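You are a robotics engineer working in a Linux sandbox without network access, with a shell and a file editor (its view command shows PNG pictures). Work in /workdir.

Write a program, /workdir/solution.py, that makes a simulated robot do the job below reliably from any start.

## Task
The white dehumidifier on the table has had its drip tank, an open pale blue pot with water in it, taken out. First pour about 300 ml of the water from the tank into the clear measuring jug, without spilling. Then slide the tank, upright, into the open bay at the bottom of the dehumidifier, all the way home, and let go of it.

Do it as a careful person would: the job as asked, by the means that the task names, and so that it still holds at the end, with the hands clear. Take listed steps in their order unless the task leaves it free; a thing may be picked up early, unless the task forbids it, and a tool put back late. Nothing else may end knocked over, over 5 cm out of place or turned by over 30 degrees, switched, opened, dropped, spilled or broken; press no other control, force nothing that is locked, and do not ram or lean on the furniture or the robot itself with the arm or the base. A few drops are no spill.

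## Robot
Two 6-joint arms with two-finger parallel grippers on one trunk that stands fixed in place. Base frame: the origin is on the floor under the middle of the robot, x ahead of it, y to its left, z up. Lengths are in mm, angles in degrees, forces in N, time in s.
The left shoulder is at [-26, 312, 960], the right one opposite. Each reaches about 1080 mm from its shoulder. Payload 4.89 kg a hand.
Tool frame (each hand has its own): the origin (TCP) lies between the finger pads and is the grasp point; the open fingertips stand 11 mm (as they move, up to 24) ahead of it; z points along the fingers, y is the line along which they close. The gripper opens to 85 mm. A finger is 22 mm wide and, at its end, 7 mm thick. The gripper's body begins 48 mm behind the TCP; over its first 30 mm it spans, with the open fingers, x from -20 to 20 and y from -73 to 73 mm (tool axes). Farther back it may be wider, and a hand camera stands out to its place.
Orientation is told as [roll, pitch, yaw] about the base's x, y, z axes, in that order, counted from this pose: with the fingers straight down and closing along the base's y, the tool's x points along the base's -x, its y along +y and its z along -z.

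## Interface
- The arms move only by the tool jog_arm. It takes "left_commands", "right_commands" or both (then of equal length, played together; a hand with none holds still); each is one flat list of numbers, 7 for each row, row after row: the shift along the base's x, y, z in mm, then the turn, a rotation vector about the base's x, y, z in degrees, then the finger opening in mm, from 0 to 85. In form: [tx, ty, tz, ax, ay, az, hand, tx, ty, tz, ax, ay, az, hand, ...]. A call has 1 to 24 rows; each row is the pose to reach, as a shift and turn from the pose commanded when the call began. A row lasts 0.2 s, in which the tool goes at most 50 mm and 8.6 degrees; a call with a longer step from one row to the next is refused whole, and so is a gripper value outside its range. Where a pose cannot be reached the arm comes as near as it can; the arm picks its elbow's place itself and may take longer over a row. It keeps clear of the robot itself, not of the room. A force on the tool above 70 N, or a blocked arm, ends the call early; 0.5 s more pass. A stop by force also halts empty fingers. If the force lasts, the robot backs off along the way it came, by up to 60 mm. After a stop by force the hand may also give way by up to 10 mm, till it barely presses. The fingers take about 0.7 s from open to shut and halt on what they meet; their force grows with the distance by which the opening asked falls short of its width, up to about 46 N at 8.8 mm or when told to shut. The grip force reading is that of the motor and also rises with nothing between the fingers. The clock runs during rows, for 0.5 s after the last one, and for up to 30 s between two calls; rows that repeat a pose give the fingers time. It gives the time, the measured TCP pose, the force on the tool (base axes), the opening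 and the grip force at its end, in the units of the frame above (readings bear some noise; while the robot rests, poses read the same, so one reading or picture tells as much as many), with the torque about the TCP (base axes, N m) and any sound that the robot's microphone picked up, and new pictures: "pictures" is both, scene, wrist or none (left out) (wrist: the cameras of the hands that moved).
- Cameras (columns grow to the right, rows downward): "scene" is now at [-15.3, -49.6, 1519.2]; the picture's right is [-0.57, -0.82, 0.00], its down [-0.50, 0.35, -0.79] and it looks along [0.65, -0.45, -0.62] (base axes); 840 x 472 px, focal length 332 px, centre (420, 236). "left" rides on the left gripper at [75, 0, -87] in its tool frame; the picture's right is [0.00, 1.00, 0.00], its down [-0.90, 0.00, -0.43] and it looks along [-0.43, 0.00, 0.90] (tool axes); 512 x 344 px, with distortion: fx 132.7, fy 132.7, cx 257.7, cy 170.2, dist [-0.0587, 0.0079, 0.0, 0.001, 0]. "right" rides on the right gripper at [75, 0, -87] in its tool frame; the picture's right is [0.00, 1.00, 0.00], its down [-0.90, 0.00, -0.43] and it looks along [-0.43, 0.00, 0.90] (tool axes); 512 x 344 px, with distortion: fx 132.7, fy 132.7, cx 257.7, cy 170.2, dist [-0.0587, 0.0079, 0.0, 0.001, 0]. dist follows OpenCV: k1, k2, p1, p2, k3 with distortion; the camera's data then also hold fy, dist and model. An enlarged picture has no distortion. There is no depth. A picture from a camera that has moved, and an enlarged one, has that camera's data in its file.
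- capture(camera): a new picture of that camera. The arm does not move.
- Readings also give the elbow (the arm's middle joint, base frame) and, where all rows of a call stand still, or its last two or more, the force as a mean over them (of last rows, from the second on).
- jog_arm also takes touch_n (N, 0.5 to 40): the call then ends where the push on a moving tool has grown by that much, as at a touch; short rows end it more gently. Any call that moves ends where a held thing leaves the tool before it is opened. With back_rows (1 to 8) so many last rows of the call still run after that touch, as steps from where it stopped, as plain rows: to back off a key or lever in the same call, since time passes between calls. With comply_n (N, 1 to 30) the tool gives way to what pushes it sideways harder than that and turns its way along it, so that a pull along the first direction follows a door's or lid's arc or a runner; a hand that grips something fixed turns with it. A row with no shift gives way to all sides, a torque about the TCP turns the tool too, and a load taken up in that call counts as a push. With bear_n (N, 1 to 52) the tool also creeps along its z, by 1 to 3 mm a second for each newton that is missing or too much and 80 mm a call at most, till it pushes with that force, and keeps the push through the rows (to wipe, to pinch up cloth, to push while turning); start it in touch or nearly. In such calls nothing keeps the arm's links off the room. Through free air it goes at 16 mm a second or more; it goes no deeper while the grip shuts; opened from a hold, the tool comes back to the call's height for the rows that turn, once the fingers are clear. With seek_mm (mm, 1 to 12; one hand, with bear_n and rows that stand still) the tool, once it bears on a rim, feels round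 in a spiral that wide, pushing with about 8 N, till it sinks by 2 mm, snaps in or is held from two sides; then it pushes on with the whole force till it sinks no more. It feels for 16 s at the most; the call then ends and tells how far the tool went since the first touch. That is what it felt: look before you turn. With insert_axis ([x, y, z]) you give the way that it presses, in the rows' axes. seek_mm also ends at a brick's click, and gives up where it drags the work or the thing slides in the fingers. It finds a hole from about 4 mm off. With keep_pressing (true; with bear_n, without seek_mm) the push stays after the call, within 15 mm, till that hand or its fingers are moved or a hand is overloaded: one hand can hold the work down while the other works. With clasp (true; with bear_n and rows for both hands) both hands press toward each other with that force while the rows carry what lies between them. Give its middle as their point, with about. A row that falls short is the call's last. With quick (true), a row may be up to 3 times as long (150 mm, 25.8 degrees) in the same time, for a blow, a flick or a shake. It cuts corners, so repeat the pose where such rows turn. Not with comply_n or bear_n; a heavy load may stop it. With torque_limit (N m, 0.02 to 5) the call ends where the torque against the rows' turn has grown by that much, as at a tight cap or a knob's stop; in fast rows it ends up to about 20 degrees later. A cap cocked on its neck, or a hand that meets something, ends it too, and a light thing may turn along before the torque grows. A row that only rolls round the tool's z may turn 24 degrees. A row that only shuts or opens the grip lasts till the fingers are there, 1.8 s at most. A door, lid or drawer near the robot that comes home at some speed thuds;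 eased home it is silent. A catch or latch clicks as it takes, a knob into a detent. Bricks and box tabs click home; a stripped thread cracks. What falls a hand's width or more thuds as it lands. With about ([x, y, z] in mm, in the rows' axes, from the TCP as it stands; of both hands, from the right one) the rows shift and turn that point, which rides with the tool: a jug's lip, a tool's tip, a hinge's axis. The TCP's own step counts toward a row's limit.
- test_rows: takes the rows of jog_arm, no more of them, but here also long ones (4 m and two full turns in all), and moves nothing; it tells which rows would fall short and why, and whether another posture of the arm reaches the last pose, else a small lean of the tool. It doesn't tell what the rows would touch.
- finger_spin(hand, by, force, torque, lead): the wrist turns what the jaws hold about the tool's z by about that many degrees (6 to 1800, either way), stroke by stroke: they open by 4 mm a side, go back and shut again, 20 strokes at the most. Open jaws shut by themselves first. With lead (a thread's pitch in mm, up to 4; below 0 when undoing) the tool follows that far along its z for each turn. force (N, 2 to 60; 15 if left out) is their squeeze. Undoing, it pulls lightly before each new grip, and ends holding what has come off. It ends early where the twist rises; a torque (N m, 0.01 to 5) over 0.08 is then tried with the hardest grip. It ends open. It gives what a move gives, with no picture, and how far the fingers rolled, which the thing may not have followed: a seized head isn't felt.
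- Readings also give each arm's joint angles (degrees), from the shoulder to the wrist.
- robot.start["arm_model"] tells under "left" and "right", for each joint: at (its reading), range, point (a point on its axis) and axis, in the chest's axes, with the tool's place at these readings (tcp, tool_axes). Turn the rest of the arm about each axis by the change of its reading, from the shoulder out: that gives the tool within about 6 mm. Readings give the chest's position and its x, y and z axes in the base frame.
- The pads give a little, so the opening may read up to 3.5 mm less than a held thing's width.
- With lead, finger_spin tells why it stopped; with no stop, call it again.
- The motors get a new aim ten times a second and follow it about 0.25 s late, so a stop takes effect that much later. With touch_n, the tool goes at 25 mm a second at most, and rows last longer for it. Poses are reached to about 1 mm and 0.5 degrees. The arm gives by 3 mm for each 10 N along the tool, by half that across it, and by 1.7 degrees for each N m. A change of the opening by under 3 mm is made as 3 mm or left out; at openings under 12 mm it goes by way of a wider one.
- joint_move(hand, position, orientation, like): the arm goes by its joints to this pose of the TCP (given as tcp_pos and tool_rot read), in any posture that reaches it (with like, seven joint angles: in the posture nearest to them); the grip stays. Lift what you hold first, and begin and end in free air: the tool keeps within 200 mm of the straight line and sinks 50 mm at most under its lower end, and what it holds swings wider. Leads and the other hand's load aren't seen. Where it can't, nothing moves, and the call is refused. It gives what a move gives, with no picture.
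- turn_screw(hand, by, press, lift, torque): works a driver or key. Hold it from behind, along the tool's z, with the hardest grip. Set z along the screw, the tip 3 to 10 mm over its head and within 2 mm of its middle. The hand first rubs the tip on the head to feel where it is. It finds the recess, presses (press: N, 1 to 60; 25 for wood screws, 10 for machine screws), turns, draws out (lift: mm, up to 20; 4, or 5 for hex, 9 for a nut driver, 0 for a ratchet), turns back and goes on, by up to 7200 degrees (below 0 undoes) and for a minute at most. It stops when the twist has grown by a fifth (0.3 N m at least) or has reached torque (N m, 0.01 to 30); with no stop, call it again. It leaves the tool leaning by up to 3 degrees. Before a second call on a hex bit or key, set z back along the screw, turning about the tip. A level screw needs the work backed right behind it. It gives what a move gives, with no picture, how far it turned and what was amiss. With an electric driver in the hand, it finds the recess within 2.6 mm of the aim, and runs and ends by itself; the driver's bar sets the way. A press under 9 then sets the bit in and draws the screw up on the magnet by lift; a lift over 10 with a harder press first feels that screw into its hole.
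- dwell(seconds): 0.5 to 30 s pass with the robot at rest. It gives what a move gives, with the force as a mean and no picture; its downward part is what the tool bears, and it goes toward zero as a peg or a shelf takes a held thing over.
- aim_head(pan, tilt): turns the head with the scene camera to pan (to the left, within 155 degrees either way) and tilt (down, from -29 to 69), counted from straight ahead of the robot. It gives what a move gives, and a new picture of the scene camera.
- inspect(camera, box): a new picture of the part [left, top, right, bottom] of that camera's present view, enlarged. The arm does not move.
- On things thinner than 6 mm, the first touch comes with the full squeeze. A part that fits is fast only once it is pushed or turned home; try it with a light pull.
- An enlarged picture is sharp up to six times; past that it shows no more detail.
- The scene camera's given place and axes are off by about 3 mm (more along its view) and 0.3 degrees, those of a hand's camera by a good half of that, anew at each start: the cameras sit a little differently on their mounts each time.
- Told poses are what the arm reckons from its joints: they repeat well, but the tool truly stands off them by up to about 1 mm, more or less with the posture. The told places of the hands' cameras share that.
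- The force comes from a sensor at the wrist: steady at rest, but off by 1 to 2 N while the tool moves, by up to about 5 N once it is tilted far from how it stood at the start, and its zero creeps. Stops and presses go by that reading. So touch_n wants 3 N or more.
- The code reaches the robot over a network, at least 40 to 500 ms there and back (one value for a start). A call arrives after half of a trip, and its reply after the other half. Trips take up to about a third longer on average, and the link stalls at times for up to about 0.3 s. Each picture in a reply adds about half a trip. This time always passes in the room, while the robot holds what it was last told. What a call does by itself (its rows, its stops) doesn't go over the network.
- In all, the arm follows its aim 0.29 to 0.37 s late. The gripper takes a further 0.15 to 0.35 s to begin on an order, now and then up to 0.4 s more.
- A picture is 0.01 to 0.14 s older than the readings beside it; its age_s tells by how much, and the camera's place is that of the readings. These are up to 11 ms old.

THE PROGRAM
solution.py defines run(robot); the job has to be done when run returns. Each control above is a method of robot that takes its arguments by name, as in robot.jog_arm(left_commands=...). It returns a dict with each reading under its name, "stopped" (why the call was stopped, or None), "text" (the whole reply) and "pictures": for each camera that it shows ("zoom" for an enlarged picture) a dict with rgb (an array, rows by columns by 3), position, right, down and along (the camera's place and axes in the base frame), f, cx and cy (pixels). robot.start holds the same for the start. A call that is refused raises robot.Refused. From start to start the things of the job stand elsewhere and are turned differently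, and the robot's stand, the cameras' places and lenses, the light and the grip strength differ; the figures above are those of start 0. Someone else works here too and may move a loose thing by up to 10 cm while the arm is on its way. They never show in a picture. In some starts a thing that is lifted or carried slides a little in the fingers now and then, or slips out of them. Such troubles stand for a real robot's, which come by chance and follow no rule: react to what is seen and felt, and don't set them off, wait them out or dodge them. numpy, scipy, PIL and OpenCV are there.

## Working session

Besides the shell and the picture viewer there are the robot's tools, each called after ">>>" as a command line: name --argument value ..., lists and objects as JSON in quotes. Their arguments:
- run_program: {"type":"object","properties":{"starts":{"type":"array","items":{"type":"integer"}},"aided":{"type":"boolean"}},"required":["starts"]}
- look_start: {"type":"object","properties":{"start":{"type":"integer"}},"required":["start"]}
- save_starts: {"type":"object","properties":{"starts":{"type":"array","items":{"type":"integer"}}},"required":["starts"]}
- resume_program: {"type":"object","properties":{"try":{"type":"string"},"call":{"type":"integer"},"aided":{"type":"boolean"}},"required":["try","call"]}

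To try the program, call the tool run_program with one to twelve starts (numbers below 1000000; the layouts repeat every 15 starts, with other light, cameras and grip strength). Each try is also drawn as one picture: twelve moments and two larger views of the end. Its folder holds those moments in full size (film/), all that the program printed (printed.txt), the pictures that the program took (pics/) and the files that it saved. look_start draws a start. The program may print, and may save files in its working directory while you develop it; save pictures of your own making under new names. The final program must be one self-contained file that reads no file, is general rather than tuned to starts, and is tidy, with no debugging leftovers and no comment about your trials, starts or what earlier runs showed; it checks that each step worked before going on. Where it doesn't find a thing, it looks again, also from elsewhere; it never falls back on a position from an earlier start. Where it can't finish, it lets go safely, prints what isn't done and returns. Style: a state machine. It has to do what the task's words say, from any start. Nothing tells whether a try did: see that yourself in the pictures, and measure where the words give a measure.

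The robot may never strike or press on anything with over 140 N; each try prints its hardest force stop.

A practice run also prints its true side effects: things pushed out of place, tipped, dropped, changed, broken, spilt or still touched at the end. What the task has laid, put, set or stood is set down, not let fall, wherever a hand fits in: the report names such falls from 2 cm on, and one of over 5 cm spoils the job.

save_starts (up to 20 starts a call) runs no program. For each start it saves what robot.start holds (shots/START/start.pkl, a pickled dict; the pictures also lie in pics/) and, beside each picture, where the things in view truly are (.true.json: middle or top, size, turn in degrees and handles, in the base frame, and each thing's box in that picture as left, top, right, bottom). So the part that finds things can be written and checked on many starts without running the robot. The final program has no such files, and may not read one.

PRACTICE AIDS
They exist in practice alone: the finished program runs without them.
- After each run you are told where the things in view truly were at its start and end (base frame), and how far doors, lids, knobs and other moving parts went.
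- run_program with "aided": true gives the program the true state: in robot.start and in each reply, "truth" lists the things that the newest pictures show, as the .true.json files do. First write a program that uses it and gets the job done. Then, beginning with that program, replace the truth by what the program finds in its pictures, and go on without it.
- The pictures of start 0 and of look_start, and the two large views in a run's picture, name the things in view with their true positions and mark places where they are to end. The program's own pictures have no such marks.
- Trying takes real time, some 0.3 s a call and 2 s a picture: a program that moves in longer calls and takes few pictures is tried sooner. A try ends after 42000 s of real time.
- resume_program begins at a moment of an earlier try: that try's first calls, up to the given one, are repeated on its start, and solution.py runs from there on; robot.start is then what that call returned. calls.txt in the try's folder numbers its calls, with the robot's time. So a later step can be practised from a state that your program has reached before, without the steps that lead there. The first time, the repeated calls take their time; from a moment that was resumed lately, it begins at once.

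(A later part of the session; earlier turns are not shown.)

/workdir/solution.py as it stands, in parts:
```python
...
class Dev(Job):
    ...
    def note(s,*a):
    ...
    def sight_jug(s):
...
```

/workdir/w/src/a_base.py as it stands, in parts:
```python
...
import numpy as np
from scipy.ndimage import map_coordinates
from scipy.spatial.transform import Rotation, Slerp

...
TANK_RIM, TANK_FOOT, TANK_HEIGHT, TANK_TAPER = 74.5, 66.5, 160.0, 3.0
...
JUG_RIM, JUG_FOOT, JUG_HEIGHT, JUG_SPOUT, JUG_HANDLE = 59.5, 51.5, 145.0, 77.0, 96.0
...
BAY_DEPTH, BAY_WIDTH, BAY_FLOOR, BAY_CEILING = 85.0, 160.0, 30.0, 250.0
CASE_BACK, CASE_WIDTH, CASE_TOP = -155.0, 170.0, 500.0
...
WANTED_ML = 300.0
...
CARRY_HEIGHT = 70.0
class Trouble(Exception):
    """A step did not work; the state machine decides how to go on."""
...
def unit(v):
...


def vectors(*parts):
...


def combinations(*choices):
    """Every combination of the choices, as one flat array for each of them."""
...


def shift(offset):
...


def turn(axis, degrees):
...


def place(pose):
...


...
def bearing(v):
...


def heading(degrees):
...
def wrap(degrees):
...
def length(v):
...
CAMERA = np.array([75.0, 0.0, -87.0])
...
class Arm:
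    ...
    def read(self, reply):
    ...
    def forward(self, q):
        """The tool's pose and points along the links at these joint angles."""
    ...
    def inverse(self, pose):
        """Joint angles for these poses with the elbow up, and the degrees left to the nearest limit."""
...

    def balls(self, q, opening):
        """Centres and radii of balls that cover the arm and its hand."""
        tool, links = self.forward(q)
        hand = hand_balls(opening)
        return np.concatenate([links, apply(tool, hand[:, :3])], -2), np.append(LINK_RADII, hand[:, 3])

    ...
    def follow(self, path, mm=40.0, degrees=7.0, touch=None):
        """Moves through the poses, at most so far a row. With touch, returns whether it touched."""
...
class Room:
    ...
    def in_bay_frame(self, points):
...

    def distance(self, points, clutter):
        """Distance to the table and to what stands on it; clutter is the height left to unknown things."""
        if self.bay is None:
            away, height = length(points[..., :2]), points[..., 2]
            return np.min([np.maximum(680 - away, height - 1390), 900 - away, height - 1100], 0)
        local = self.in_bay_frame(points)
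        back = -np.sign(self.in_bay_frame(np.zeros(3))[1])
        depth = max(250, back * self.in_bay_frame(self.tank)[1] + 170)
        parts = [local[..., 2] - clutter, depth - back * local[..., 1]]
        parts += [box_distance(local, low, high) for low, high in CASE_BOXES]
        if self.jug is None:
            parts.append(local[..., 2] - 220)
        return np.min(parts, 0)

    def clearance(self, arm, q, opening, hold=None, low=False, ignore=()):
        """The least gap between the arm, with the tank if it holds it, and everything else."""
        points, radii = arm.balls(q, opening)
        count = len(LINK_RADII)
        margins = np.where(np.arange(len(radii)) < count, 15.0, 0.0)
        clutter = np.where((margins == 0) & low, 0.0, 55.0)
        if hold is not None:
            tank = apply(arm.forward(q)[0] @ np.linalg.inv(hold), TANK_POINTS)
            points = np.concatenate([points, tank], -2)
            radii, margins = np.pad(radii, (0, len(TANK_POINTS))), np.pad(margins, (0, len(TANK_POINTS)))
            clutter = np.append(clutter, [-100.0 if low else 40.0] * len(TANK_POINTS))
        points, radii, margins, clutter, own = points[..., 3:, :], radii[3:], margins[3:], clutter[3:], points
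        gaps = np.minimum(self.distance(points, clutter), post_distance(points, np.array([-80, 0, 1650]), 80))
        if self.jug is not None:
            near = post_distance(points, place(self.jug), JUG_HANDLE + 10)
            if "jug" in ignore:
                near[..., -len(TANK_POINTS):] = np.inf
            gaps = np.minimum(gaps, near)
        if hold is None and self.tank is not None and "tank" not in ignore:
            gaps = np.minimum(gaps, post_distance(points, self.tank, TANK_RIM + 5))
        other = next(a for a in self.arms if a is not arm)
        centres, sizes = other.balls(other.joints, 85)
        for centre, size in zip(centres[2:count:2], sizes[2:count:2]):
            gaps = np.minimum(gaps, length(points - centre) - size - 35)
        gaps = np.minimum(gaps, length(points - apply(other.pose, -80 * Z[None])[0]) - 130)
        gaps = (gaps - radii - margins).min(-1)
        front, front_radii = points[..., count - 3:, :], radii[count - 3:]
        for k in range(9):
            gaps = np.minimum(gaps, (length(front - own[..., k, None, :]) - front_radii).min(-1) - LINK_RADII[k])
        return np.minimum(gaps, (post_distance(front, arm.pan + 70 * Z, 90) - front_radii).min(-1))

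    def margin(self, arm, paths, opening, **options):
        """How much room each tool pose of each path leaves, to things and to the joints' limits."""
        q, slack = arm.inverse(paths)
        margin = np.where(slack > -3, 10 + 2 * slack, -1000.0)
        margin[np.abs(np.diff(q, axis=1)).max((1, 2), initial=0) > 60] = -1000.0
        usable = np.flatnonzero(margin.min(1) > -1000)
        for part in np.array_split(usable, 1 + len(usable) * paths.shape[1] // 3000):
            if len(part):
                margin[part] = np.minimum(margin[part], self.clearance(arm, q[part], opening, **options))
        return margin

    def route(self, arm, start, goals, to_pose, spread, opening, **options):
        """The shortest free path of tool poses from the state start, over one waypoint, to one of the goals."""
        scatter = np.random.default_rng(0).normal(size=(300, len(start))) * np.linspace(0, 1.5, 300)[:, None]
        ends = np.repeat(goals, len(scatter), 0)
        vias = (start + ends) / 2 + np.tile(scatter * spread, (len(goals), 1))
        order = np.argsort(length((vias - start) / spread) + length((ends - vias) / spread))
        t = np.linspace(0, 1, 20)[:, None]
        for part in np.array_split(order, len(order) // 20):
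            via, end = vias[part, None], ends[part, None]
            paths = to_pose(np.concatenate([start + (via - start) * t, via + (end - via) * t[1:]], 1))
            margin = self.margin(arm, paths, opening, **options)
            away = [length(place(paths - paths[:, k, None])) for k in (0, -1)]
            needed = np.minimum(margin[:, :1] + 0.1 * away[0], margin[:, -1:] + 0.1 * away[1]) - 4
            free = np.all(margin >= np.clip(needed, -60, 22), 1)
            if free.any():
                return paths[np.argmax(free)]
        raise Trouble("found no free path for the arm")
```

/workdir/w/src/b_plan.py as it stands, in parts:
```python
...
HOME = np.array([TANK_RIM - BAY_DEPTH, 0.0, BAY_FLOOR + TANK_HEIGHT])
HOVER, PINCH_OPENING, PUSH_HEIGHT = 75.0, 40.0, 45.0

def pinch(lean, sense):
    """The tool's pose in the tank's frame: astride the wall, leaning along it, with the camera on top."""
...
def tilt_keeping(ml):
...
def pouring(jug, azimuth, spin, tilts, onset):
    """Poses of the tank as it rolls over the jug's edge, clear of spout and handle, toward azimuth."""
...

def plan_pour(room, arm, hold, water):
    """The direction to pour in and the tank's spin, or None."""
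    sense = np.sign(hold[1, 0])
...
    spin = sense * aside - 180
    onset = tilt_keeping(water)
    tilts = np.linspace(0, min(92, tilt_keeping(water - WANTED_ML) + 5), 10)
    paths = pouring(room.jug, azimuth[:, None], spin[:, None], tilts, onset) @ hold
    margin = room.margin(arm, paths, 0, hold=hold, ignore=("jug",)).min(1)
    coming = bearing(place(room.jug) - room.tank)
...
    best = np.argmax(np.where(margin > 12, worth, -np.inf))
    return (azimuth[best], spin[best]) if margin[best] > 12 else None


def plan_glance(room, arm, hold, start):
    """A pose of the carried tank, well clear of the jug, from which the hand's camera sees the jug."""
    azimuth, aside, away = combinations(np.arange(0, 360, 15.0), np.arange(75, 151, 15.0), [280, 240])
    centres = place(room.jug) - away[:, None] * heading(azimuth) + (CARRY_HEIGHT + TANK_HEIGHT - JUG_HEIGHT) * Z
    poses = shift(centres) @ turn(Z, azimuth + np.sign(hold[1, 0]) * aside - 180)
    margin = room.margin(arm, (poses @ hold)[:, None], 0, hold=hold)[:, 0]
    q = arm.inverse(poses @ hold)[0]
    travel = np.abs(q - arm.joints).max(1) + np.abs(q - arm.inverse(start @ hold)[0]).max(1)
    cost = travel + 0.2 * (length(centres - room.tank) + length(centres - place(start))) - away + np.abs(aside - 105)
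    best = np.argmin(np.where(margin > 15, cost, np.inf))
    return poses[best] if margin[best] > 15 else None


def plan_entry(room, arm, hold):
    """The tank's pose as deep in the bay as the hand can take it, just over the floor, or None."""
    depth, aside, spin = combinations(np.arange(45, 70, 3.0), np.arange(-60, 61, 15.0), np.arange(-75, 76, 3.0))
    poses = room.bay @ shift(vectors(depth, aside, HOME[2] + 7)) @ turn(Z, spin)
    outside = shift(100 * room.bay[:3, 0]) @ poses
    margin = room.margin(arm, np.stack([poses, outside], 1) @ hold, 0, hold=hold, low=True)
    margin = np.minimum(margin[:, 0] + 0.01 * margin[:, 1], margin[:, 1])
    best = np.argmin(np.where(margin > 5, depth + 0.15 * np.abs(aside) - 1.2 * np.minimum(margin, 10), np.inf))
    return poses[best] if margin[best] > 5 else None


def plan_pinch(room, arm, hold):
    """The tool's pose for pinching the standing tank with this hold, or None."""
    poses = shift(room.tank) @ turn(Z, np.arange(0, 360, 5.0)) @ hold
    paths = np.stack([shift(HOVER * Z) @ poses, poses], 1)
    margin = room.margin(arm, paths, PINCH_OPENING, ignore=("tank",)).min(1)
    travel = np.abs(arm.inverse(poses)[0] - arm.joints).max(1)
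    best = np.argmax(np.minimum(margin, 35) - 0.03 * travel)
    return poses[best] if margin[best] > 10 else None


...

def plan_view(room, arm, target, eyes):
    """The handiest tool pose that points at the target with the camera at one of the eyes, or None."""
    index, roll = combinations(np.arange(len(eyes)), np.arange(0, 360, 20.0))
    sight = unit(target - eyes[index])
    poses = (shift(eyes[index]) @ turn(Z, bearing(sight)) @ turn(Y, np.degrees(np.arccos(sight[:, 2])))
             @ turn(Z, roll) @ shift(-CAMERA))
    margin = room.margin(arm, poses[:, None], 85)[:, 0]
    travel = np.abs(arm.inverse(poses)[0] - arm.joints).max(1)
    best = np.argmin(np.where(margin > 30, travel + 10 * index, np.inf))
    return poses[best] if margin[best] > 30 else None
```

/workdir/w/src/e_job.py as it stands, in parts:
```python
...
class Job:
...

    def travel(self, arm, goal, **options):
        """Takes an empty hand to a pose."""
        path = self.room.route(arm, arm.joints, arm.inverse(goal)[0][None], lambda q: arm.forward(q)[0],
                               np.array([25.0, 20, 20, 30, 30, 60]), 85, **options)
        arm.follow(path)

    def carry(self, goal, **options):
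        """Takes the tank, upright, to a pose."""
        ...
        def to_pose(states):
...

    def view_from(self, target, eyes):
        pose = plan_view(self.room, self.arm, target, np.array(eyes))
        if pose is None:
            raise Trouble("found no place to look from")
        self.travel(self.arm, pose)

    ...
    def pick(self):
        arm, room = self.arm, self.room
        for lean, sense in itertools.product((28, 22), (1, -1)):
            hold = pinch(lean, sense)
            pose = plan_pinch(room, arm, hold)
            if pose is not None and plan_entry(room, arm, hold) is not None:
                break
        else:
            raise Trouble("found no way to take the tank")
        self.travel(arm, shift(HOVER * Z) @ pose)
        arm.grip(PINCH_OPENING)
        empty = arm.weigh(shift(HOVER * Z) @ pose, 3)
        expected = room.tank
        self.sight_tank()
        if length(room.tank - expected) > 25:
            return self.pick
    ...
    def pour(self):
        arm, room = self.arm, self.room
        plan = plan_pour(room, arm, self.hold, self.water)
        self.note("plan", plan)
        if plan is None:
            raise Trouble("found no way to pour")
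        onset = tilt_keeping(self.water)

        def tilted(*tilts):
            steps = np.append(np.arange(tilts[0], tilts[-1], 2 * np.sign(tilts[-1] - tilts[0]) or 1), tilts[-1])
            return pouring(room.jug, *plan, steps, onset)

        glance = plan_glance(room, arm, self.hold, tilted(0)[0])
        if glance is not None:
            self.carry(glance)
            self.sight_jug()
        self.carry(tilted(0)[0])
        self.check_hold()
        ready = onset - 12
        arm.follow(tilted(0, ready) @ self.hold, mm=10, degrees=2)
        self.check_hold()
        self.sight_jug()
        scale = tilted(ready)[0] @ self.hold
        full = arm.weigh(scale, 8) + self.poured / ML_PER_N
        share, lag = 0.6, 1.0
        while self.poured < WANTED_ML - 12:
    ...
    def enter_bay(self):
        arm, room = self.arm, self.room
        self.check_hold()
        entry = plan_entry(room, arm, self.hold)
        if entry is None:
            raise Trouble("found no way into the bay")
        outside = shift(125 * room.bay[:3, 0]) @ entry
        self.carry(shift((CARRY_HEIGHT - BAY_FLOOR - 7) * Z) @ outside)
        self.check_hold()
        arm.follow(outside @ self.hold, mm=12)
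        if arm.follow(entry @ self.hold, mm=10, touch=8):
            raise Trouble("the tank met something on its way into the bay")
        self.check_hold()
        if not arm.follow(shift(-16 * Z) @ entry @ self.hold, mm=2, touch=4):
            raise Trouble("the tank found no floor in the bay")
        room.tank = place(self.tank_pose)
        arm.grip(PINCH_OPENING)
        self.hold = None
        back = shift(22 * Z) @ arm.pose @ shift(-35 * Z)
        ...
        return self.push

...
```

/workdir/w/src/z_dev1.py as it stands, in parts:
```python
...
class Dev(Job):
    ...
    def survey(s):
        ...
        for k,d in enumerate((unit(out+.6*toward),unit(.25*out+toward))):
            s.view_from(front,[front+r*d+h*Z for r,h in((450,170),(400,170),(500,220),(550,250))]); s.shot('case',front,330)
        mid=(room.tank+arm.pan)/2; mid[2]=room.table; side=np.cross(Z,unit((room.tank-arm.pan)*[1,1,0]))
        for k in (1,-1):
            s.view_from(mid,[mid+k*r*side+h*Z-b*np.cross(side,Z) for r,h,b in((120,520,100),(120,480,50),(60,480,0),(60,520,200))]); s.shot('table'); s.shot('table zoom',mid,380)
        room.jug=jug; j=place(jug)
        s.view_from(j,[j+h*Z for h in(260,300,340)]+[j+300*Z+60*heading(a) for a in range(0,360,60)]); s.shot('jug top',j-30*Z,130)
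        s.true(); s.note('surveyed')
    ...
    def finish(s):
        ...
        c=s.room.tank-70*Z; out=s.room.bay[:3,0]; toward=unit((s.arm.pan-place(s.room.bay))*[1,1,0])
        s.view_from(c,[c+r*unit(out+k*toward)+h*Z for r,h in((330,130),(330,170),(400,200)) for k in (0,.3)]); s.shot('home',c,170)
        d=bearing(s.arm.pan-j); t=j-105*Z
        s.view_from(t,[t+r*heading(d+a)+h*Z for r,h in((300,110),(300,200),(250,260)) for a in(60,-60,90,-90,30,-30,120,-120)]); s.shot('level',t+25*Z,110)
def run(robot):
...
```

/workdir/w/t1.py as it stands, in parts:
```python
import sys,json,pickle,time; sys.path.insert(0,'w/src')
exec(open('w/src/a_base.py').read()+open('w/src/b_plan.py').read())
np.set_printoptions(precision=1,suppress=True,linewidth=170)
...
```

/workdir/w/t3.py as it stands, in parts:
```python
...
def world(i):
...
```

```bash
cd /workdir; python3 - <<'E'
s=open('w/src/b_plan.py').read()
i=s.index("def plan_view(")
s=s[:i]+'''def plan_view(room, arm, target, wish, leeway):
    """A handy tool pose that points at the target with the camera near the place wished for, or None."""
    steps = np.linspace(-leeway, leeway, 5)
    *offset, roll = combinations(steps, steps, steps[1:], np.arange(0, 360, 24.0))
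    offset = vectors(*offset)
    sight = unit(target - wish - offset)
    poses = (shift(wish + offset) @ turn(Z, bearing(sight)) @ turn(Y, np.degrees(np.arccos(sight[:, 2])))
             @ turn(Z, roll) @ shift(-CAMERA))
    margin = room.margin(arm, poses[:, None], 85)[:, 0]
    travel = np.abs(arm.inverse(poses)[0] - arm.joints).max(1)
    best = np.argmin(np.where(margin > 30, travel + 200 * length(offset) / leeway, np.inf))
    return poses[best] if margin[best] > 30 else None
'''
open('w/src/b_plan.py','w').write(s)
s=open('w/src/e_job.py').read()
s=s.replace("def view_from(self, target, eyes):","def view_from(self, target, eye, leeway=120):").replace("target, np.array(eyes))","target, eye, leeway)")
open('w/src/e_job.py','w').write(s)
s=open('w/src/z_dev1.py').read()
s=s.replace("[front+r*d+h*Z for r,h in((450,170),(400,170),(500,220),(550,250))]","front+450*d+170*Z,160")
s=s.replace("[mid+k*r*side+h*Z-b*np.cross(side,Z) for r,h,b in((120,520,100),(120,480,50),(60,480,0),(60,520,200))]","mid+k*120*side+520*Z,160")
s=s.replace("[j+h*Z for h in(260,300,340)]+[j+300*Z+60*heading(a) for a in range(0,360,60)]","j+260*Z")
s=s.replace("[c+r*unit(out+k*toward)+h*Z for r,h in((330,130),(330,170),(400,200)) for k in (0,.3)]","c+330*out+140*Z")
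s=s.replace("[t+r*heading(d+a)+h*Z for r,h in((300,110),(300,200),(250,260)) for a in(60,-60,90,-90,30,-30,120,-120)]","t-300*out+130*Z,160")
open('w/src/z_dev1.py','w').write(s)
s=open('w/src/a_base.py').read()
i=s.index("    def route(self")
s=s[:i]+'''    def route(self, arm, start, goals, to_pose, spread, opening, **options):
        """A short free path of tool poses from the state start, over two waypoints, to one of the goals."""
        noise = np.random.default_rng(0).normal(size=(3, 600, len(start))) * np.linspace(0, 1.5, 600)[:, None]
        stops = np.concatenate([
            np.stack(np.broadcast_arrays(start, (2 * start + goal) / 3 + (noise[0] + 0.5 * noise[1]) * spread,
                                         (start + 2 * goal) / 3 + (noise[0] + 0.5 * noise[2]) * spread, goal), 1)
            for goal in goals])
        order = np.argsort(length(np.diff(stops, axis=1) / spread).sum(1))
        weights = np.maximum(0, 1 - np.abs(np.linspace(0, 3, 46)[:, None] - np.arange(4)))
        for wanted, part in itertools.product((22, 10), np.array_split(order, len(order) // 20)):
            paths = to_pose(weights @ stops[part])
            margin = self.margin(arm, paths, opening, **options)
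            away = [length(place(paths - paths[:, k, None])) for k in (0, -1)]
            needed = np.minimum(margin[:, :1] + 0.1 * away[0], margin[:, -1:] + 0.1 * away[1]) - 4
            free = np.all(margin >= np.clip(needed, -60, wanted), 1)
            if free.any():
                return paths[np.argmax(free)]
        raise Trouble("found no free path for the arm")
'''
open('w/src/a_base.py','w').write(s)
E
cat w/src/{a_base,b_plan,c_view,e_job,z_dev1}.py > solution.py; python3 w/fake.py 0 1 2 3 4 5 6 7 8 9 10 11 12 13 14 | sed 's/water 500 poured 0.*load 6.1049999999999995//; s/np.float64//g'
```

```text
0 205 202 2 ['call 34 t=44.2 plan ((225.0), (-165.0)) ']
1 204 202 2 ['call 34 t=43.6 plan ((217.5), (-165.0)) ']
2 210 202 2 ['call 34 t=44.0 plan ((172.5), (-165.0)) ']
3 161 202 2 ['call 34 t=44.6 plan ((157.5), (-165.0)) ', 'enter_bay: found no free path for the arm']
4 206 202 2 ['call 34 t=44.0 plan ((195.0), (-165.0)) ']
5 207 202 2 ['call 34 t=42.4 plan ((232.5), (-165.0)) ']
6 204 202 2 ['call 34 t=43.6 plan ((217.5), (-165.0)) ']
7 208 202 2 ['call 34 t=44.0 plan ((217.5), (-165.0)) ']
8 209 202 2 ['call 34 t=43.4 plan ((172.5), (-165.0)) ']
9 210 202 3 ['call 34 t=43.4 plan ((262.5), (-165.0)) ']
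10 206 202 2 ['call 34 t=44.2 plan ((202.5), (-165.0)) ']
11 206 202 4 ['call 34 t=43.8 plan ((22.5), (-165.0)) ']
12 206 202 2 ['call 34 t=44.0 plan ((217.5), (-165.0)) ']
13 168 202 2 ['call 34 t=44.8 plan ((52.5), (-165.0)) ', 'enter_bay: found no free path for the arm']
14 204 202 3 ['call 34 t=42.8 plan ((202.5), (-165.0)) ']
```

```bash
cd /workdir; cat > w/t5.py <<'E'
exec(open('w/t3.py').read().split("if __name__=='__main__':\n  print([")[0])
for i,az in((3,157.5),(13,52.5)):
    room,arm=world(i); H=pinch(28,1)
    a=pouring(room.jug,az,-165,[0],63)[0]; b=shift(125*room.bay[:3,0]+33*Z)@plan_entry(room,arm,H)
    print(room.in_bay_frame(place(a)),room.in_bay_frame(place(b)),bearing(a[:3,0]),bearing(b[:3,0]),room.in_bay_frame(place(room.jug)),room.in_bay_frame(arm.pan))
    for k in(-360,0,360):
        t=np.linspace(0,1,12); P=shift(place(a)+t[:,None]*(place(b)-place(a)))@turn(Z,bearing(a[:3,0])+t*(k+bearing(b[:3,0])-bearing(a[:3,0])))@H
        q,s=arm.inverse(P); print(k,room.clearance(arm,q,0,hold=H),s,q[:,5],sep='\n')
E
python3 w/t5.py
```

```text
[391.2 -22.3 231.7] [188.  -0. 230.] -7.499999999999993 -108.0 [ 468.1 -207.9  145. ] [ 819.5 -610.2   80. ]
-360
[ 28.3  31.6  31.4  31.2  31.1  30.9  -0.7 -21.2 -13.2  17.   30.2  30. ]
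[16.1 40.8 13.8 15.7 35.5 27.2 -8.  -8.  -8.  -8.  29.6 -1.8]
[  69.3  112.8  158.2 -156.3 -104.6  -52.8  -12.9   20.4   55.4   97.   142.4 -173.8]
0
[28.3 31.6 31.4 31.2 31.1 30.9 30.8 30.6 30.5 30.3 30.2 30. ]
[16.1 22.4 28.4 34.  39.  42.3 38.5 27.7 17.   6.6 -3.8 -1.8]
[  69.3   79.3   89.7  100.5  111.5  122.5  133.5  144.3  155.   165.4  175.8 -173.8]
360
[ 28.3   6.  -11.4  -8.8   1.5  12.4   5.7  29.1  30.5  30.3  30.2  30. ]
[16.1 -8.  -8.  -8.  -8.  -8.  -8.  31.8 34.3 39.7 22.2 -1.8]
[  69.3   49.6   31.6   14.4   -2.8  -21.3  -42.4  -67.1  -95.  -123.5 -149.8 -173.8]
[512.3  13.3 231.7] [191.  -0. 230.] -112.49999999999999 -165.0 [ 390. -146.  145.] [ 555. -430.   80.]
-360
[ 28.3   9.2   0.4 -12.9 -16.3 -16.  -11.3   2.3  11.   30.3  30.2  30. ]
[40.3 36.   0.7 29.  34.  43.5 58.6 56.5 44.7 39.9 32.4 -3.7]
[  84.7  125.1  171.3 -134.5  -76.6  -32.3    0.    28.8   59.9   97.2  139.6 -175.7]
0
[ 28.3   9.3  -1.5 -12.4 -16.3 -17.   -9.7  -0.2  11.8  29.9  30.2  30. ]
[40.3 39.9 39.9 40.5 40.6 38.7 34.2 24.7 15.2  5.9 -3.3 -3.7]
[  84.7   92.7  101.2  109.9  119.   128.4  137.8  147.3  156.8  166.1  175.3 -175.7]
360
[ 28.3   9.7  -2.8  -9.7 -17.9 -15.1 -10.9  -0.2  14.2  28.5  30.2  30. ]
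[40.3 43.7 49.3 56.7 64.7 55.5 46.3 38.3 34.  36.8 26.3 -3.7]
[  84.7   64.1   45.5   28.3   11.5   -5.8  -25.3  -48.7  -78.  -112.  -145.7 -175.7]
```

```bash
cd /workdir; python3 - <<'E'
s=open('w/src/a_base.py').read()
s=s.replace("np.where(slack > -3, 10 + 2 * slack, -1000.0)","np.where(slack > -3, 4 + 2 * slack, -1000.0)")
s=s.replace('''    def balls(self''','''    def detour(self, poses, *stops):
        """How far the busiest joint turns between each pose and each of the joint angles stops, in all."""
        q = self.inverse(poses)[0]
        return sum(np.abs(q - stop).max(-1) for stop in stops)

    def balls(self''')
open('w/src/a_base.py','w').write(s)
s=open('w/src/b_plan.py').read()
s=s.replace("def plan_pour(room, arm, hold, water):","def plan_pour(room, arm, hold, water, onward):")
s=s.replace("""    coming = bearing(place(room.jug) - room.tank)
    worth = np.minimum(margin, 28) - 0.3 * np.abs(aside - 12) - 0.03 * np.abs(wrap(azimuth - coming))
""","""    worth = np.minimum(margin, 28) - 0.3 * np.abs(aside - 12) - 0.03 * arm.detour(paths[:, 0], arm.joints, onward)
""")
s=s.replace("""    q = arm.inverse(poses @ hold)[0]
    travel = np.abs(q - arm.joints).max(1) + np.abs(q - arm.inverse(start @ hold)[0]).max(1)
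""","""    travel = arm.detour(poses @ hold, arm.joints, arm.inverse(start @ hold)[0])
""")
s=s.replace("""    outside = shift(100 * room.bay[:3, 0]) @ poses
    margin = room.margin(arm, np.stack([poses, outside], 1) @ hold, 0, hold=hold, low=True)
    margin = np.minimum(margin[:, 0] + 0.01 * margin[:, 1], margin[:, 1])
    best = np.argmin(np.where(margin > 5, depth + 0.15 * np.abs(aside) - 1.2 * np.minimum(margin, 10), np.inf))
""","""    paths = np.stack([poses, shift(RUN_UP * room.bay[:3, 0]) @ poses], 1) @ hold
    margin = room.margin(arm, paths, 0, hold=hold, low=True).min(1)
    cost = depth + 0.15 * np.abs(aside) - 1.2 * np.minimum(margin, 10) + 0.03 * arm.detour(paths[:, 1], *coming)
    best = np.argmin(np.where(margin > 5, cost, np.inf))
""").replace("def plan_entry(room, arm, hold):","def plan_entry(room, arm, hold, *coming):")
s=s.replace("HOVER, PINCH_OPENING, PUSH_HEIGHT = 75.0, 40.0, 45.0","HOVER, PINCH_OPENING, RUN_UP, PUSH_HEIGHT = 75.0, 40.0, 125.0, 45.0")
s=s.replace("def plan_pinch(room, arm, hold):","def plan_pinch(room, arm, hold, onward):")
s=s.replace("""    travel = np.abs(arm.inverse(poses)[0] - arm.joints).max(1)
    best = np.argmax(np.minimum(margin, 35) - 0.03 * travel)
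""","""    best = np.argmax(np.where(margin > 10, np.minimum(margin, 35) - 0.1 * arm.detour(poses, onward), -np.inf))
""")
s=s.replace("""    travel = np.abs(arm.inverse(poses)[0] - arm.joints).max(1)
    best = np.argmin(np.where(margin > 30, travel + 200 * length(offset) / leeway, np.inf))
""","""    best = np.argmin(np.where(margin > 30, arm.detour(poses, arm.joints) + 200 * length(offset) / leeway, np.inf))
""")
open('w/src/b_plan.py','w').write(s)
s=open('w/src/e_job.py').read()
s=s.replace("""            pose = plan_pinch(room, arm, hold)
            if pose is not None and plan_entry(room, arm, hold) is not None:
                break
""","""            entry = plan_entry(room, arm, hold)
            if entry is None:
                continue
            self.onward = arm.inverse(entry @ hold)[0]
            pose = plan_pinch(room, arm, hold, self.onward)
            if pose is not None:
                break
""")
s=s.replace("plan_pour(room, arm, self.hold, self.water)","plan_pour(room, arm, self.hold, self.water, self.onward)")
s=s.replace("entry = plan_entry(room, arm, self.hold)","entry = plan_entry(room, arm, self.hold, arm.joints)").replace("shift(125 *","shift(RUN_UP *")
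s=s.replace("""        outside = shift(RUN""","""        self.note("plan entry", room.in_bay_frame(place(entry)), bearing((np.linalg.inv(room.bay) @ entry)[:3, 0]), arm.inverse(entry @ self.hold)[0])
        outside = shift(RUN""")
open('w/src/e_job.py','w').write(s)
E
cat w/src/{a_base,b_plan,c_view,e_job,z_dev1}.py > solution.py; python3 w/fake.py 0 1 2 3 4 5 6 7 8 9 10 11 12 13 14 | sed -E 's/water [0-9]+ poured [^,]*//g; s/np.float64//g'
```

```text
0 207 202 2 ['call 34 t=44.2 plan ((330.0), (-165.0)) , 'call 85 t=165.0 plan entry [ 63.  -0. 197.] 29.999999999999996 [   4.1   60.3   22.5  110.3   96.3 -161.7] 
1 202 202 2 ['call 34 t=43.4 plan ((307.5), (-165.0)) , 'call 84 t=160.2 plan entry [ 63.  -0. 197.] 26.999999999999996 [  -0.3   55.9   31.   114.6   95.7 -162.9] 
2 207 202 2 ['call 34 t=45.8 plan ((330.0), (-165.0)) , 'call 84 t=164.6 plan entry [ 63.  -0. 197.] 29.999999999999996 [   4.1   60.3   22.5  110.3   96.3 -161.7] 
3 211 202 3 ['call 35 t=48.4 plan ((337.5), (-165.0)) , 'call 86 t=169.4 plan entry [ 63.  -0. 197.] 24.000000000000004 [  -4.7   53.5   35.5  116.8   95.  -164.2] 
4 207 202 2 ['call 35 t=47.8 plan ((247.5), (-165.0)) , 'call 85 t=166.6 plan entry [ 63.  -0. 197.] 21.000000000000004 [  -5.1   30.1   76.   133.6   96.2 -161.8] 
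5 207 202 2 ['call 35 t=46.4 plan ((330.0), (-165.0)) , 'call 85 t=164.4 plan entry [ 63.  -0. 197.] 29.999999999999996 [   4.1   60.3   22.5  110.3   96.3 -161.7] 
6 202 202 2 ['call 34 t=45.4 plan ((277.5), (-165.0)) , 'call 84 t=162.2 plan entry [ 63.  -0. 197.] 21.000000000000004 [  -5.1   30.1   76.   133.6   96.2 -161.8] 
7 212 202 2 ['call 35 t=48.2 plan ((330.0), (-165.0)) , 'call 86 t=169.2 plan entry [ 63.  -0. 197.] 29.999999999999996 [   4.1   60.3   22.5  110.3   96.3 -161.7] 
8 205 202 3 ['call 34 t=44.0 plan ((337.5), (-165.0)) , 'call 84 t=162.4 plan entry [ 63.  -0. 197.] 29.999999999999996 [   1.7   49.7   42.6  120.    95.2 -163.8] 
9 207 202 3 ['call 34 t=44.6 plan ((22.5), (-165.0)) , 'call 84 t=163.6 plan entry [ 63.  -0. 197.] 29.999999999999996 [-96.5  25.2  83.4 135.8  82.6 159.5] 
10 206 202 2 ['call 35 t=46.8 plan ((300.0), (-165.0)) , 'call 85 t=165.2 plan entry [ 63.  -0. 197.] 26.999999999999996 [  -0.3   42.2   56.   125.8   95.7 -162.9] 
11 208 202 3 ['call 34 t=45.0 plan ((22.5), (-165.0)) , 'call 85 t=164.8 plan entry [ 69.  -0. 197.] 12.0 [-31.6  38.   63.2 128.6  83.5 161.3] 
12 207 202 2 ['call 34 t=43.8 plan ((330.0), (-165.0)) , 'call 85 t=165.0 plan entry [ 63.  -0. 197.] 29.999999999999996 [   4.1   60.3   22.5  110.3   96.3 -161.7] 
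13 210 202 3 ['call 35 t=49.6 plan ((255.0), (-165.0)) , 'call 86 t=170.0 plan entry [ 69.  -0. 197.] 9.0 [ -55.9    6.   108.5  141.2   99.1 -156.3] 
14 206 202 3 ['call 34 t=45.2 plan ((315.0), (-165.0)) , 'call 85 t=165.4 plan entry [ 63.  -0. 197.] 21.000000000000004 [  -5.1   30.1   76.   133.6   96.2 -161.8] 
```

```bash
cd /workdir; python3 - <<'E'
s=open('w/src/a_base.py').read()
s=s.replace('''    def distance(self, points, clutter):''','''    def rearward(self, points):
        """How far points lie behind the bay's middle line, as seen from the robot."""
        return -np.sign(self.in_bay_frame(np.zeros(3))[1]) * self.in_bay_frame(points)[..., 1]

    def distance(self, points, clutter):''')
s=s.replace('''        back = -np.sign(self.in_bay_frame(np.zeros(3))[1])
        depth = max(250, back * self.in_bay_frame(self.tank)[1] + 170)
        parts = [local[..., 2] - clutter, depth - back * local[..., 1]]
''','''        parts = [local[..., 2] - clutter, max(250, self.rearward(self.tank) + 170) - self.rearward(points)]
''')
s=s.replace('''        front, front_radii =''','''        if hold is not None:
            front_line = min(self.rearward(self.tank), self.rearward(place(self.jug)), -CASE_WIDTH)
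            gaps = np.minimum(gaps, 24 + (self.rearward(tank.mean(-2)) - front_line) / 8)
        front, front_radii =''')
open('w/src/a_base.py','w').write(s)
E
cat w/src/{a_base,b_plan,c_view,e_job,z_dev1}.py > solution.py; python3 w/fake.py 0 1 2 3 4 5 6 7 8 9 10 11 12 13 14 | sed -E 's/water [0-9]+ poured [^,]*//g; s/np.float64//g' | cut -c1-150
```

```text
0 213 202 2 ['call 34 t=44.2 plan ((165.0), (-165.0)) , 'call 85 t=166.4 plan entry [ 63.  -0. 197.] 29.999999999999996 [   4.1   60.3   22.5  110.3  
1 205 202 2 ['call 34 t=43.4 plan ((210.0), (-165.0)) , 'call 84 t=161.6 plan entry [ 63.  -0. 197.] 26.999999999999996 [  -0.3   55.9   31.   114.6  
2 217 202 3 ['call 34 t=45.8 plan ((127.5), (-165.0)) , 'call 85 t=169.0 plan entry [ 63.  -0. 197.] 29.999999999999996 [   4.1   60.3   22.5  110.3  
3 171 202 2 ['call 35 t=48.4 plan ((157.5), (-165.0)) , 'call 86 t=171.0 plan entry [ 63.  -0. 197.] 24.000000000000004 [  -4.7   53.5   35.5  116.8  
4 210 202 2 ['call 35 t=47.8 plan ((202.5), (-165.0)) , 'call 85 t=167.4 plan entry [ 63.  -0. 197.] 21.000000000000004 [  -5.1   30.1   76.   133.6  
5 214 202 2 ['call 35 t=46.4 plan ((172.5), (-165.0)) , 'call 86 t=168.0 plan entry [ 63.  -0. 197.] 29.999999999999996 [   4.1   60.3   22.5  110.3  
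6 207 202 2 ['call 34 t=45.4 plan ((210.0), (-165.0)) , 'call 84 t=164.4 plan entry [ 63.  -0. 197.] 21.000000000000004 [  -5.1   30.1   76.   133.6  
7 217 202 2 ['call 35 t=48.2 plan ((157.5), (-165.0)) , 'call 86 t=170.4 plan entry [ 63.  -0. 197.] 29.999999999999996 [   4.1   60.3   22.5  110.3  
8 211 202 2 ['call 34 t=44.0 plan ((165.0), (-165.0)) , 'call 84 t=165.0 plan entry [ 63.  -0. 197.] 29.999999999999996 [   1.7   49.7   42.6  120.   
9 215 202 3 ['call 34 t=44.6 plan ((270.0), (-165.0)) , 'call 85 t=166.8 plan entry [ 63.  -0. 197.] 29.999999999999996 [-96.5  25.2  83.4 135.8  82.6
10 208 202 2 ['call 35 t=46.8 plan ((217.5), (-165.0)) , 'call 85 t=165.4 plan entry [ 63.  -0. 197.] 26.999999999999996 [  -0.3   42.2   56.   125.8 
11 50 500 1 ['call 34 t=45.0 plan ((97.5), (-165.0)) , 'pour: found no free path for the arm']
12 214 202 2 ['call 34 t=43.8 plan ((157.5), (-165.0)) , 'call 86 t=167.0 plan entry [ 63.  -0. 197.] 29.999999999999996 [   4.1   60.3   22.5  110.3 
13 224 202 3 ['call 35 t=49.6 plan ((37.5), (-165.0)) , 'call 87 t=175.6 plan entry [ 69.  -0. 197.] 9.0 [ -55.9    6.   108.5  141.2   99.1 -156.3] 
14 207 202 3 ['call 34 t=45.2 plan ((210.0), (-165.0)) , 'call 84 t=165.0 plan entry [ 63.  -0. 197.] 21.000000000000004 [  -5.1   30.1   76.   133.6 
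```

```bash
cd /workdir; python3 - <<'E'
s=open('w/src/a_base.py').read()
s=s.replace("from scipy.ndimage import map_coordinates\n","from scipy.ndimage import map_coordinates, uniform_filter1d\nfrom scipy.sparse import coo_matrix\nfrom scipy.sparse.csgraph import dijkstra\nfrom scipy.spatial import cKDTree\n")
i=s.index("    def route(self")
s=s[:i].rstrip()+"\n"
s=s.replace('''    def detour(self, poses, *stops):
        """How far the busiest joint turns between each pose and each of the joint angles stops, in all."""
        q = self.inverse(poses)[0]
        return sum(np.abs(q - stop).max(-1) for stop in stops)
''','''    def swing(self, poses, other):
        """How far the busiest joint turns between each of the poses and the other pose."""
        return np.abs(self.inverse(poses)[0] - self.inverse(other)[0]).max(-1)
''')
open('w/src/a_base.py','w').write(s)
s=open('w/src/b_plan.py').read()
a=s.index("def plan_pour("); b=s.index("def plan_entry(")
s=s[:a]+'''def plan_travel(room, arm, goal, **options):
    """A short free path for the empty hand: straight in its joints, or over two waypoints."""
    start, end = arm.joints, arm.inverse(goal)[0]
    spread = np.array([25.0, 20, 20, 30, 30, 60])
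    noise = np.random.default_rng(0).normal(size=(3, 600, 6)) * spread * np.linspace(0, 1.5, 600)[:, None]
    stops = np.stack(np.broadcast_arrays(start, (2 * start + end) / 3 + noise[0] + noise[1] / 2,
                                         (start + 2 * end) / 3 + noise[0] + noise[2] / 2, end), 1)
    order = np.argsort(length(np.diff(stops, axis=1) / spread).sum(1))
    weights = np.maximum(0, 1 - np.abs(np.linspace(0, 3, 46)[:, None] - np.arange(4)))
    for wanted, part in itertools.product((22, 10), np.split(order, 30)):
        paths = arm.forward(weights @ stops[part])[0]
        margin = room.margin(arm, paths, 85, **options)
        away = [length(place(paths - paths[:, k, None])) for k in (0, -1)]
        needed = np.minimum(margin[:, :1] + 0.1 * away[0], margin[:, -1:] + 0.1 * away[1]) - 4
        free = np.all(margin >= np.clip(needed, -60, wanted), 1)
        if free.any():
            return paths[np.argmax(free)]
    raise Trouble("found no free path for the arm")


def plan_carry(room, arm, hold, goals, penalties, onward=None):
    """The cheapest way for the upright tank to one of the goals, with a view to going onward from there.

    Returns the goal's index and the tank's poses on the way. Costs are in steps of 30 mm or 10 degrees.
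    """
    out, aside, spin = combinations(np.arange(180, 1200, 30.0), np.arange(-360, 361, 30.0), np.arange(0, 360, 10.0))
    grid = room.bay @ shift(vectors(out, aside, CARRY_HEIGHT + TANK_HEIGHT)) @ turn(Z, spin)
    margin = room.margin(arm, (grid @ hold)[:, None], 0, hold=hold)[:, 0]
    start = arm.pose @ np.linalg.inv(hold)
    poses = np.concatenate([[start, start if onward is None else onward], goals, grid[margin > 8]])
    toll = 1 + np.append(np.zeros(2 + len(goals)), np.maximum(0, 25 - margin[margin > 8]) / 4)
    features = np.column_stack([place(poses)[:, :2] / 30, arm.inverse(poses @ hold)[0][:, 5] / 10])
    a, b = cKDTree(features).query_pairs(2.0, output_type="ndarray").T
    graph = coo_matrix(((length(features[a] - features[b]) + 1e-3) * (toll[a] + toll[b]) / 2, (a, b)),
                       (len(poses),) * 2)
    costs, previous = dijkstra(graph, directed=False, indices=[0, 1], return_predecessors=True)
    total = penalties + (costs[0] + np.minimum(costs[1], 200))[2:2 + len(goals)]
    if not np.isfinite(total).any():
        raise Trouble("found no free path for the tank")
    nodes = [2 + np.argmin(total)]
    while nodes[-1]:
        nodes.append(previous[0, nodes[-1]])
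    way = poses[nodes[::-1]]
    states = np.column_stack([place(way), np.unwrap(bearing(way[:, :3, 0]), period=360)])
    states = uniform_filter1d(np.pad(states, ((1, 1), (0, 0)), "edge"), 3, axis=0, mode="nearest")
    return nodes[0] - 2, shift(states[:, :3]) @ turn(Z, states[:, 3])


def plan_pour(room, arm, hold, water, onward):
    """The direction to pour in, the tank's spin, and the way to where the pour begins."""
    azimuth, aside = combinations(np.arange(0, 360, 7.5), [15, 0, 30, -15])
    spin = np.sign(hold[1, 0]) * aside - 180
    tilts = np.linspace(0, min(92, tilt_keeping(water - WANTED_ML) + 5), 10)
    paths = pouring(room.jug, azimuth[:, None], spin[:, None], tilts, tilt_keeping(water))
    margin = room.margin(arm, paths @ hold, 0, hold=hold, ignore=("jug",)).min(1)
    usable = np.flatnonzero(margin > 10)
    penalties = 3 * np.maximum(0, 24 - margin) + np.abs(aside - 12)
    best, way = plan_carry(room, arm, hold, paths[usable, 0], penalties[usable], onward)
    return azimuth[usable[best]], spin[usable[best]], way


def plan_glance(room, arm, hold, onward):
    """The way to a place, well clear of the jug, from which the carrying hand's camera sees the jug."""
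    azimuth, aside, away = combinations(np.arange(0, 360, 15.0), np.arange(75, 151, 15.0), [280, 240])
    centres = place(room.jug) - away[:, None] * heading(azimuth) + (CARRY_HEIGHT + TANK_HEIGHT - JUG_HEIGHT) * Z
    poses = shift(centres) @ turn(Z, azimuth + np.sign(hold[1, 0]) * aside - 180)
    usable = room.margin(arm, (poses @ hold)[:, None], 0, hold=hold)[:, 0] > 15
    penalties = (280 - away + np.abs(aside - 105)) / 8
    return plan_carry(room, arm, hold, poses[usable], penalties[usable], onward)[1]


'''+s[b:]
s=s.replace("def plan_entry(room, arm, hold, *coming):","def plan_entry(room, arm, hold):").replace(" + 0.03 * arm.detour(paths[:, 1], *coming)","")
s=s.replace("def plan_pinch(room, arm, hold, onward):","def plan_pinch(room, arm, hold):").replace("0.1 * arm.detour(poses, onward)","0.03 * arm.swing(poses, arm.pose)")
s=s.replace("arm.detour(poses, arm.joints)","arm.swing(poses, arm.pose)")
open('w/src/b_plan.py','w').write(s)
s=open('w/src/e_job.py').read()
a=s.index("    def travel("); b=s.index("    def view_from(")
s=s[:a]+'''    def travel(self, arm, goal, **options):
        arm.follow(plan_travel(self.room, arm, goal, **options))

    def carry(self, way):
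        self.arm.follow(way @ self.hold, mm=18, degrees=4.5)

'''+s[b:]
s=s.replace("""            self.onward = arm.inverse(entry @ hold)[0]
            pose = plan_pinch(room, arm, hold, self.onward)""","""            self.onward = before_bay(room, entry)
            pose = plan_pinch(room, arm, hold)""")
s=s.replace("""        plan = plan_pour(room, arm, self.hold, self.water, self.onward)
        self.note("plan", plan)
        if plan is None:
            raise Trouble("found no way to pour")
""","""        *plan, way = plan_pour(room, arm, self.hold, self.water, self.onward)
        self.carry(plan_glance(room, arm, self.hold, way[-1]))
        self.sight_jug()
        *plan, way = plan_pour(room, arm, self.hold, self.water, self.onward)
        self.note("plan", plan, room.in_bay_frame(place(way[-1])))
""")
s=s.replace("""        glance = plan_glance(room, arm, self.hold, tilted(0)[0])
        if glance is not None:
            self.carry(glance)
            self.sight_jug()
        self.carry(tilted(0)[0])
""","""        self.carry(way)
""")
s=s.replace("plan_entry(room, arm, self.hold, arm.joints)","plan_entry(room, arm, self.hold)")
s=s.replace("self.carry(shift((CARRY_HEIGHT - BAY_FLOOR - 7) * Z) @ outside)","self.carry(plan_carry(room, arm, self.hold, [before_bay(room, entry)], 0)[1])")
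open('w/src/e_job.py','w').write(s)
s=open('w/src/b_plan.py').read()
s=s.replace("def plan_pinch(",'''def before_bay(room, entry):
    """The tank's pose at carrying height in front of the bay."""
    return shift(RUN_UP * room.bay[:3, 0] + (room.table + CARRY_HEIGHT + TANK_HEIGHT - entry[2, 3]) * Z) @ entry


def plan_pinch(''')
open('w/src/b_plan.py','w').write(s)
E
cat w/src/{a_base,b_plan,c_view,e_job,z_dev1}.py > solution.py; python3 w/fake.py 0 1 2 3 4 5 6 7 8 9 10 11 12 13 14 | sed -E 's/water [0-9]+ poured [^,]*//g; s/np.float64//g' | cut -c1-250
```

```text
0 205 202 9 ['call 37 t=47.8 plan [(225.0), (-165.0)] [ 449.4 -171.6  231.2] , 'call 84 t=161.8 plan entry [ 63.  -0. 197.] 29.999999999999996 [   4.1   60.3   22.5  110.3   96.3 -161.7] 
1 203 202 10 ['call 37 t=46.2 plan [(225.0), (-165.0)] [ 577.7 -155.   231.2] , 'call 84 t=160.2 plan entry [ 63.  -0. 197.] 26.999999999999996 [  -0.3   55.9   31.   114.6   95.7 -162.9] 
2 203 202 9 ['call 37 t=46.8 plan [(232.5), (-165.0)] [ 427.7 -170.1  231.2] , 'call 84 t=160.6 plan entry [ 63.  -0. 197.] 29.999999999999996 [   4.1   60.3   22.5  110.3   96.3 -161.7] 
3 208 202 8 ['call 37 t=48.2 plan [(127.5), (-165.0)] [483.9  -7.6 231.2] , 'call 84 t=160.6 plan entry [ 63.  -0. 197.] 24.000000000000004 [  -4.7   53.5   35.5  116.8   95.  -164.2] 
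4 206 202 10 ['call 37 t=49.4 plan [(217.5), (-165.0)] [ 532.  -183.7  231.2] , 'call 84 t=163.2 plan entry [ 63.  -0. 197.] 21.000000000000004 [  -5.1   30.1   76.   133.6   96.2 -161.8] 
5 207 202 8 ['call 38 t=51.2 plan [(232.5), (-165.0)] [ 409.9 -184.8  231.2] , 'call 85 t=164.4 plan entry [ 63.  -0. 197.] 29.999999999999996 [   4.1   60.3   22.5  110.3   96.3 -161.7] 
6 205 202 11 ['call 37 t=48.8 plan [(225.0), (-165.0)] [ 527.4 -157.1  231.2] , 'call 84 t=162.8 plan entry [ 63.  -0. 197.] 21.000000000000004 [  -5.1   30.1   76.   133.6   96.2 -161.8] 
7 209 202 10 ['call 38 t=53.4 plan [(217.5), (-165.0)] [ 488.4 -158.6  231.2] , 'call 85 t=165.8 plan entry [ 63.  -0. 197.] 29.999999999999996 [   4.1   60.3   22.5  110.3   96.3 -161.7] 
8 208 202 10 ['call 37 t=45.2 plan [(172.5), (-165.0)] [454.3 -43.6 231.2] , 'call 85 t=161.8 plan entry [ 63.  -0. 197.] 29.999999999999996 [   1.7   49.7   42.6  120.    95.2 -163.8] 
9 209 202 11 ['call 37 t=46.8 plan [(270.0), (-165.0)] [350.1 -90.  231.2] , 'call 84 t=160.2 plan entry [ 63.  -0. 197.] 29.999999999999996 [-96.5  25.2  83.4 135.8  82.6 159.5] 
10 204 202 11 ['call 37 t=47.6 plan [(232.5), (-165.0)] [ 536.8 -168.5  231.2] , 'call 84 t=161.4 plan entry [ 63.  -0. 197.] 26.999999999999996 [  -0.3   42.2   56.   125.8   95.7 -162.9] 
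11 230 202 7 ['call 37 t=45.6 plan [(97.5), (-165.0)] [903.9 -99.  231.2] , 'call 87 t=173.4 plan entry [ 69.  -0. 197.] 12.0 [-31.6  38.   63.2 128.6  83.5 161.3] 
12 205 202 10 ['call 37 t=47.8 plan [(225.0), (-165.0)] [ 477.8 -199.7  231.2] , 'call 84 t=161.8 plan entry [ 63.  -0. 197.] 29.999999999999996 [   4.1   60.3   22.5  110.3   96.3 -161.7] 
13 213 202 11 ['call 37 t=49.8 plan [(45.0), (-165.0)] [534.5 -14.2 231.2] , 'call 84 t=164.6 plan entry [ 69.  -0. 197.] 9.0 [ -55.9    6.   108.5  141.2   99.1 -156.3] 
14 203 202 10 ['call 37 t=47.6 plan [(225.0), (-165.0)] [ 341.7 -212.4  231.2] , 'call 84 t=161.6 plan entry [ 63.  -0. 197.] 21.000000000000004 [  -5.1   30.1   76.   133.6   96.2 -161.8] 
```

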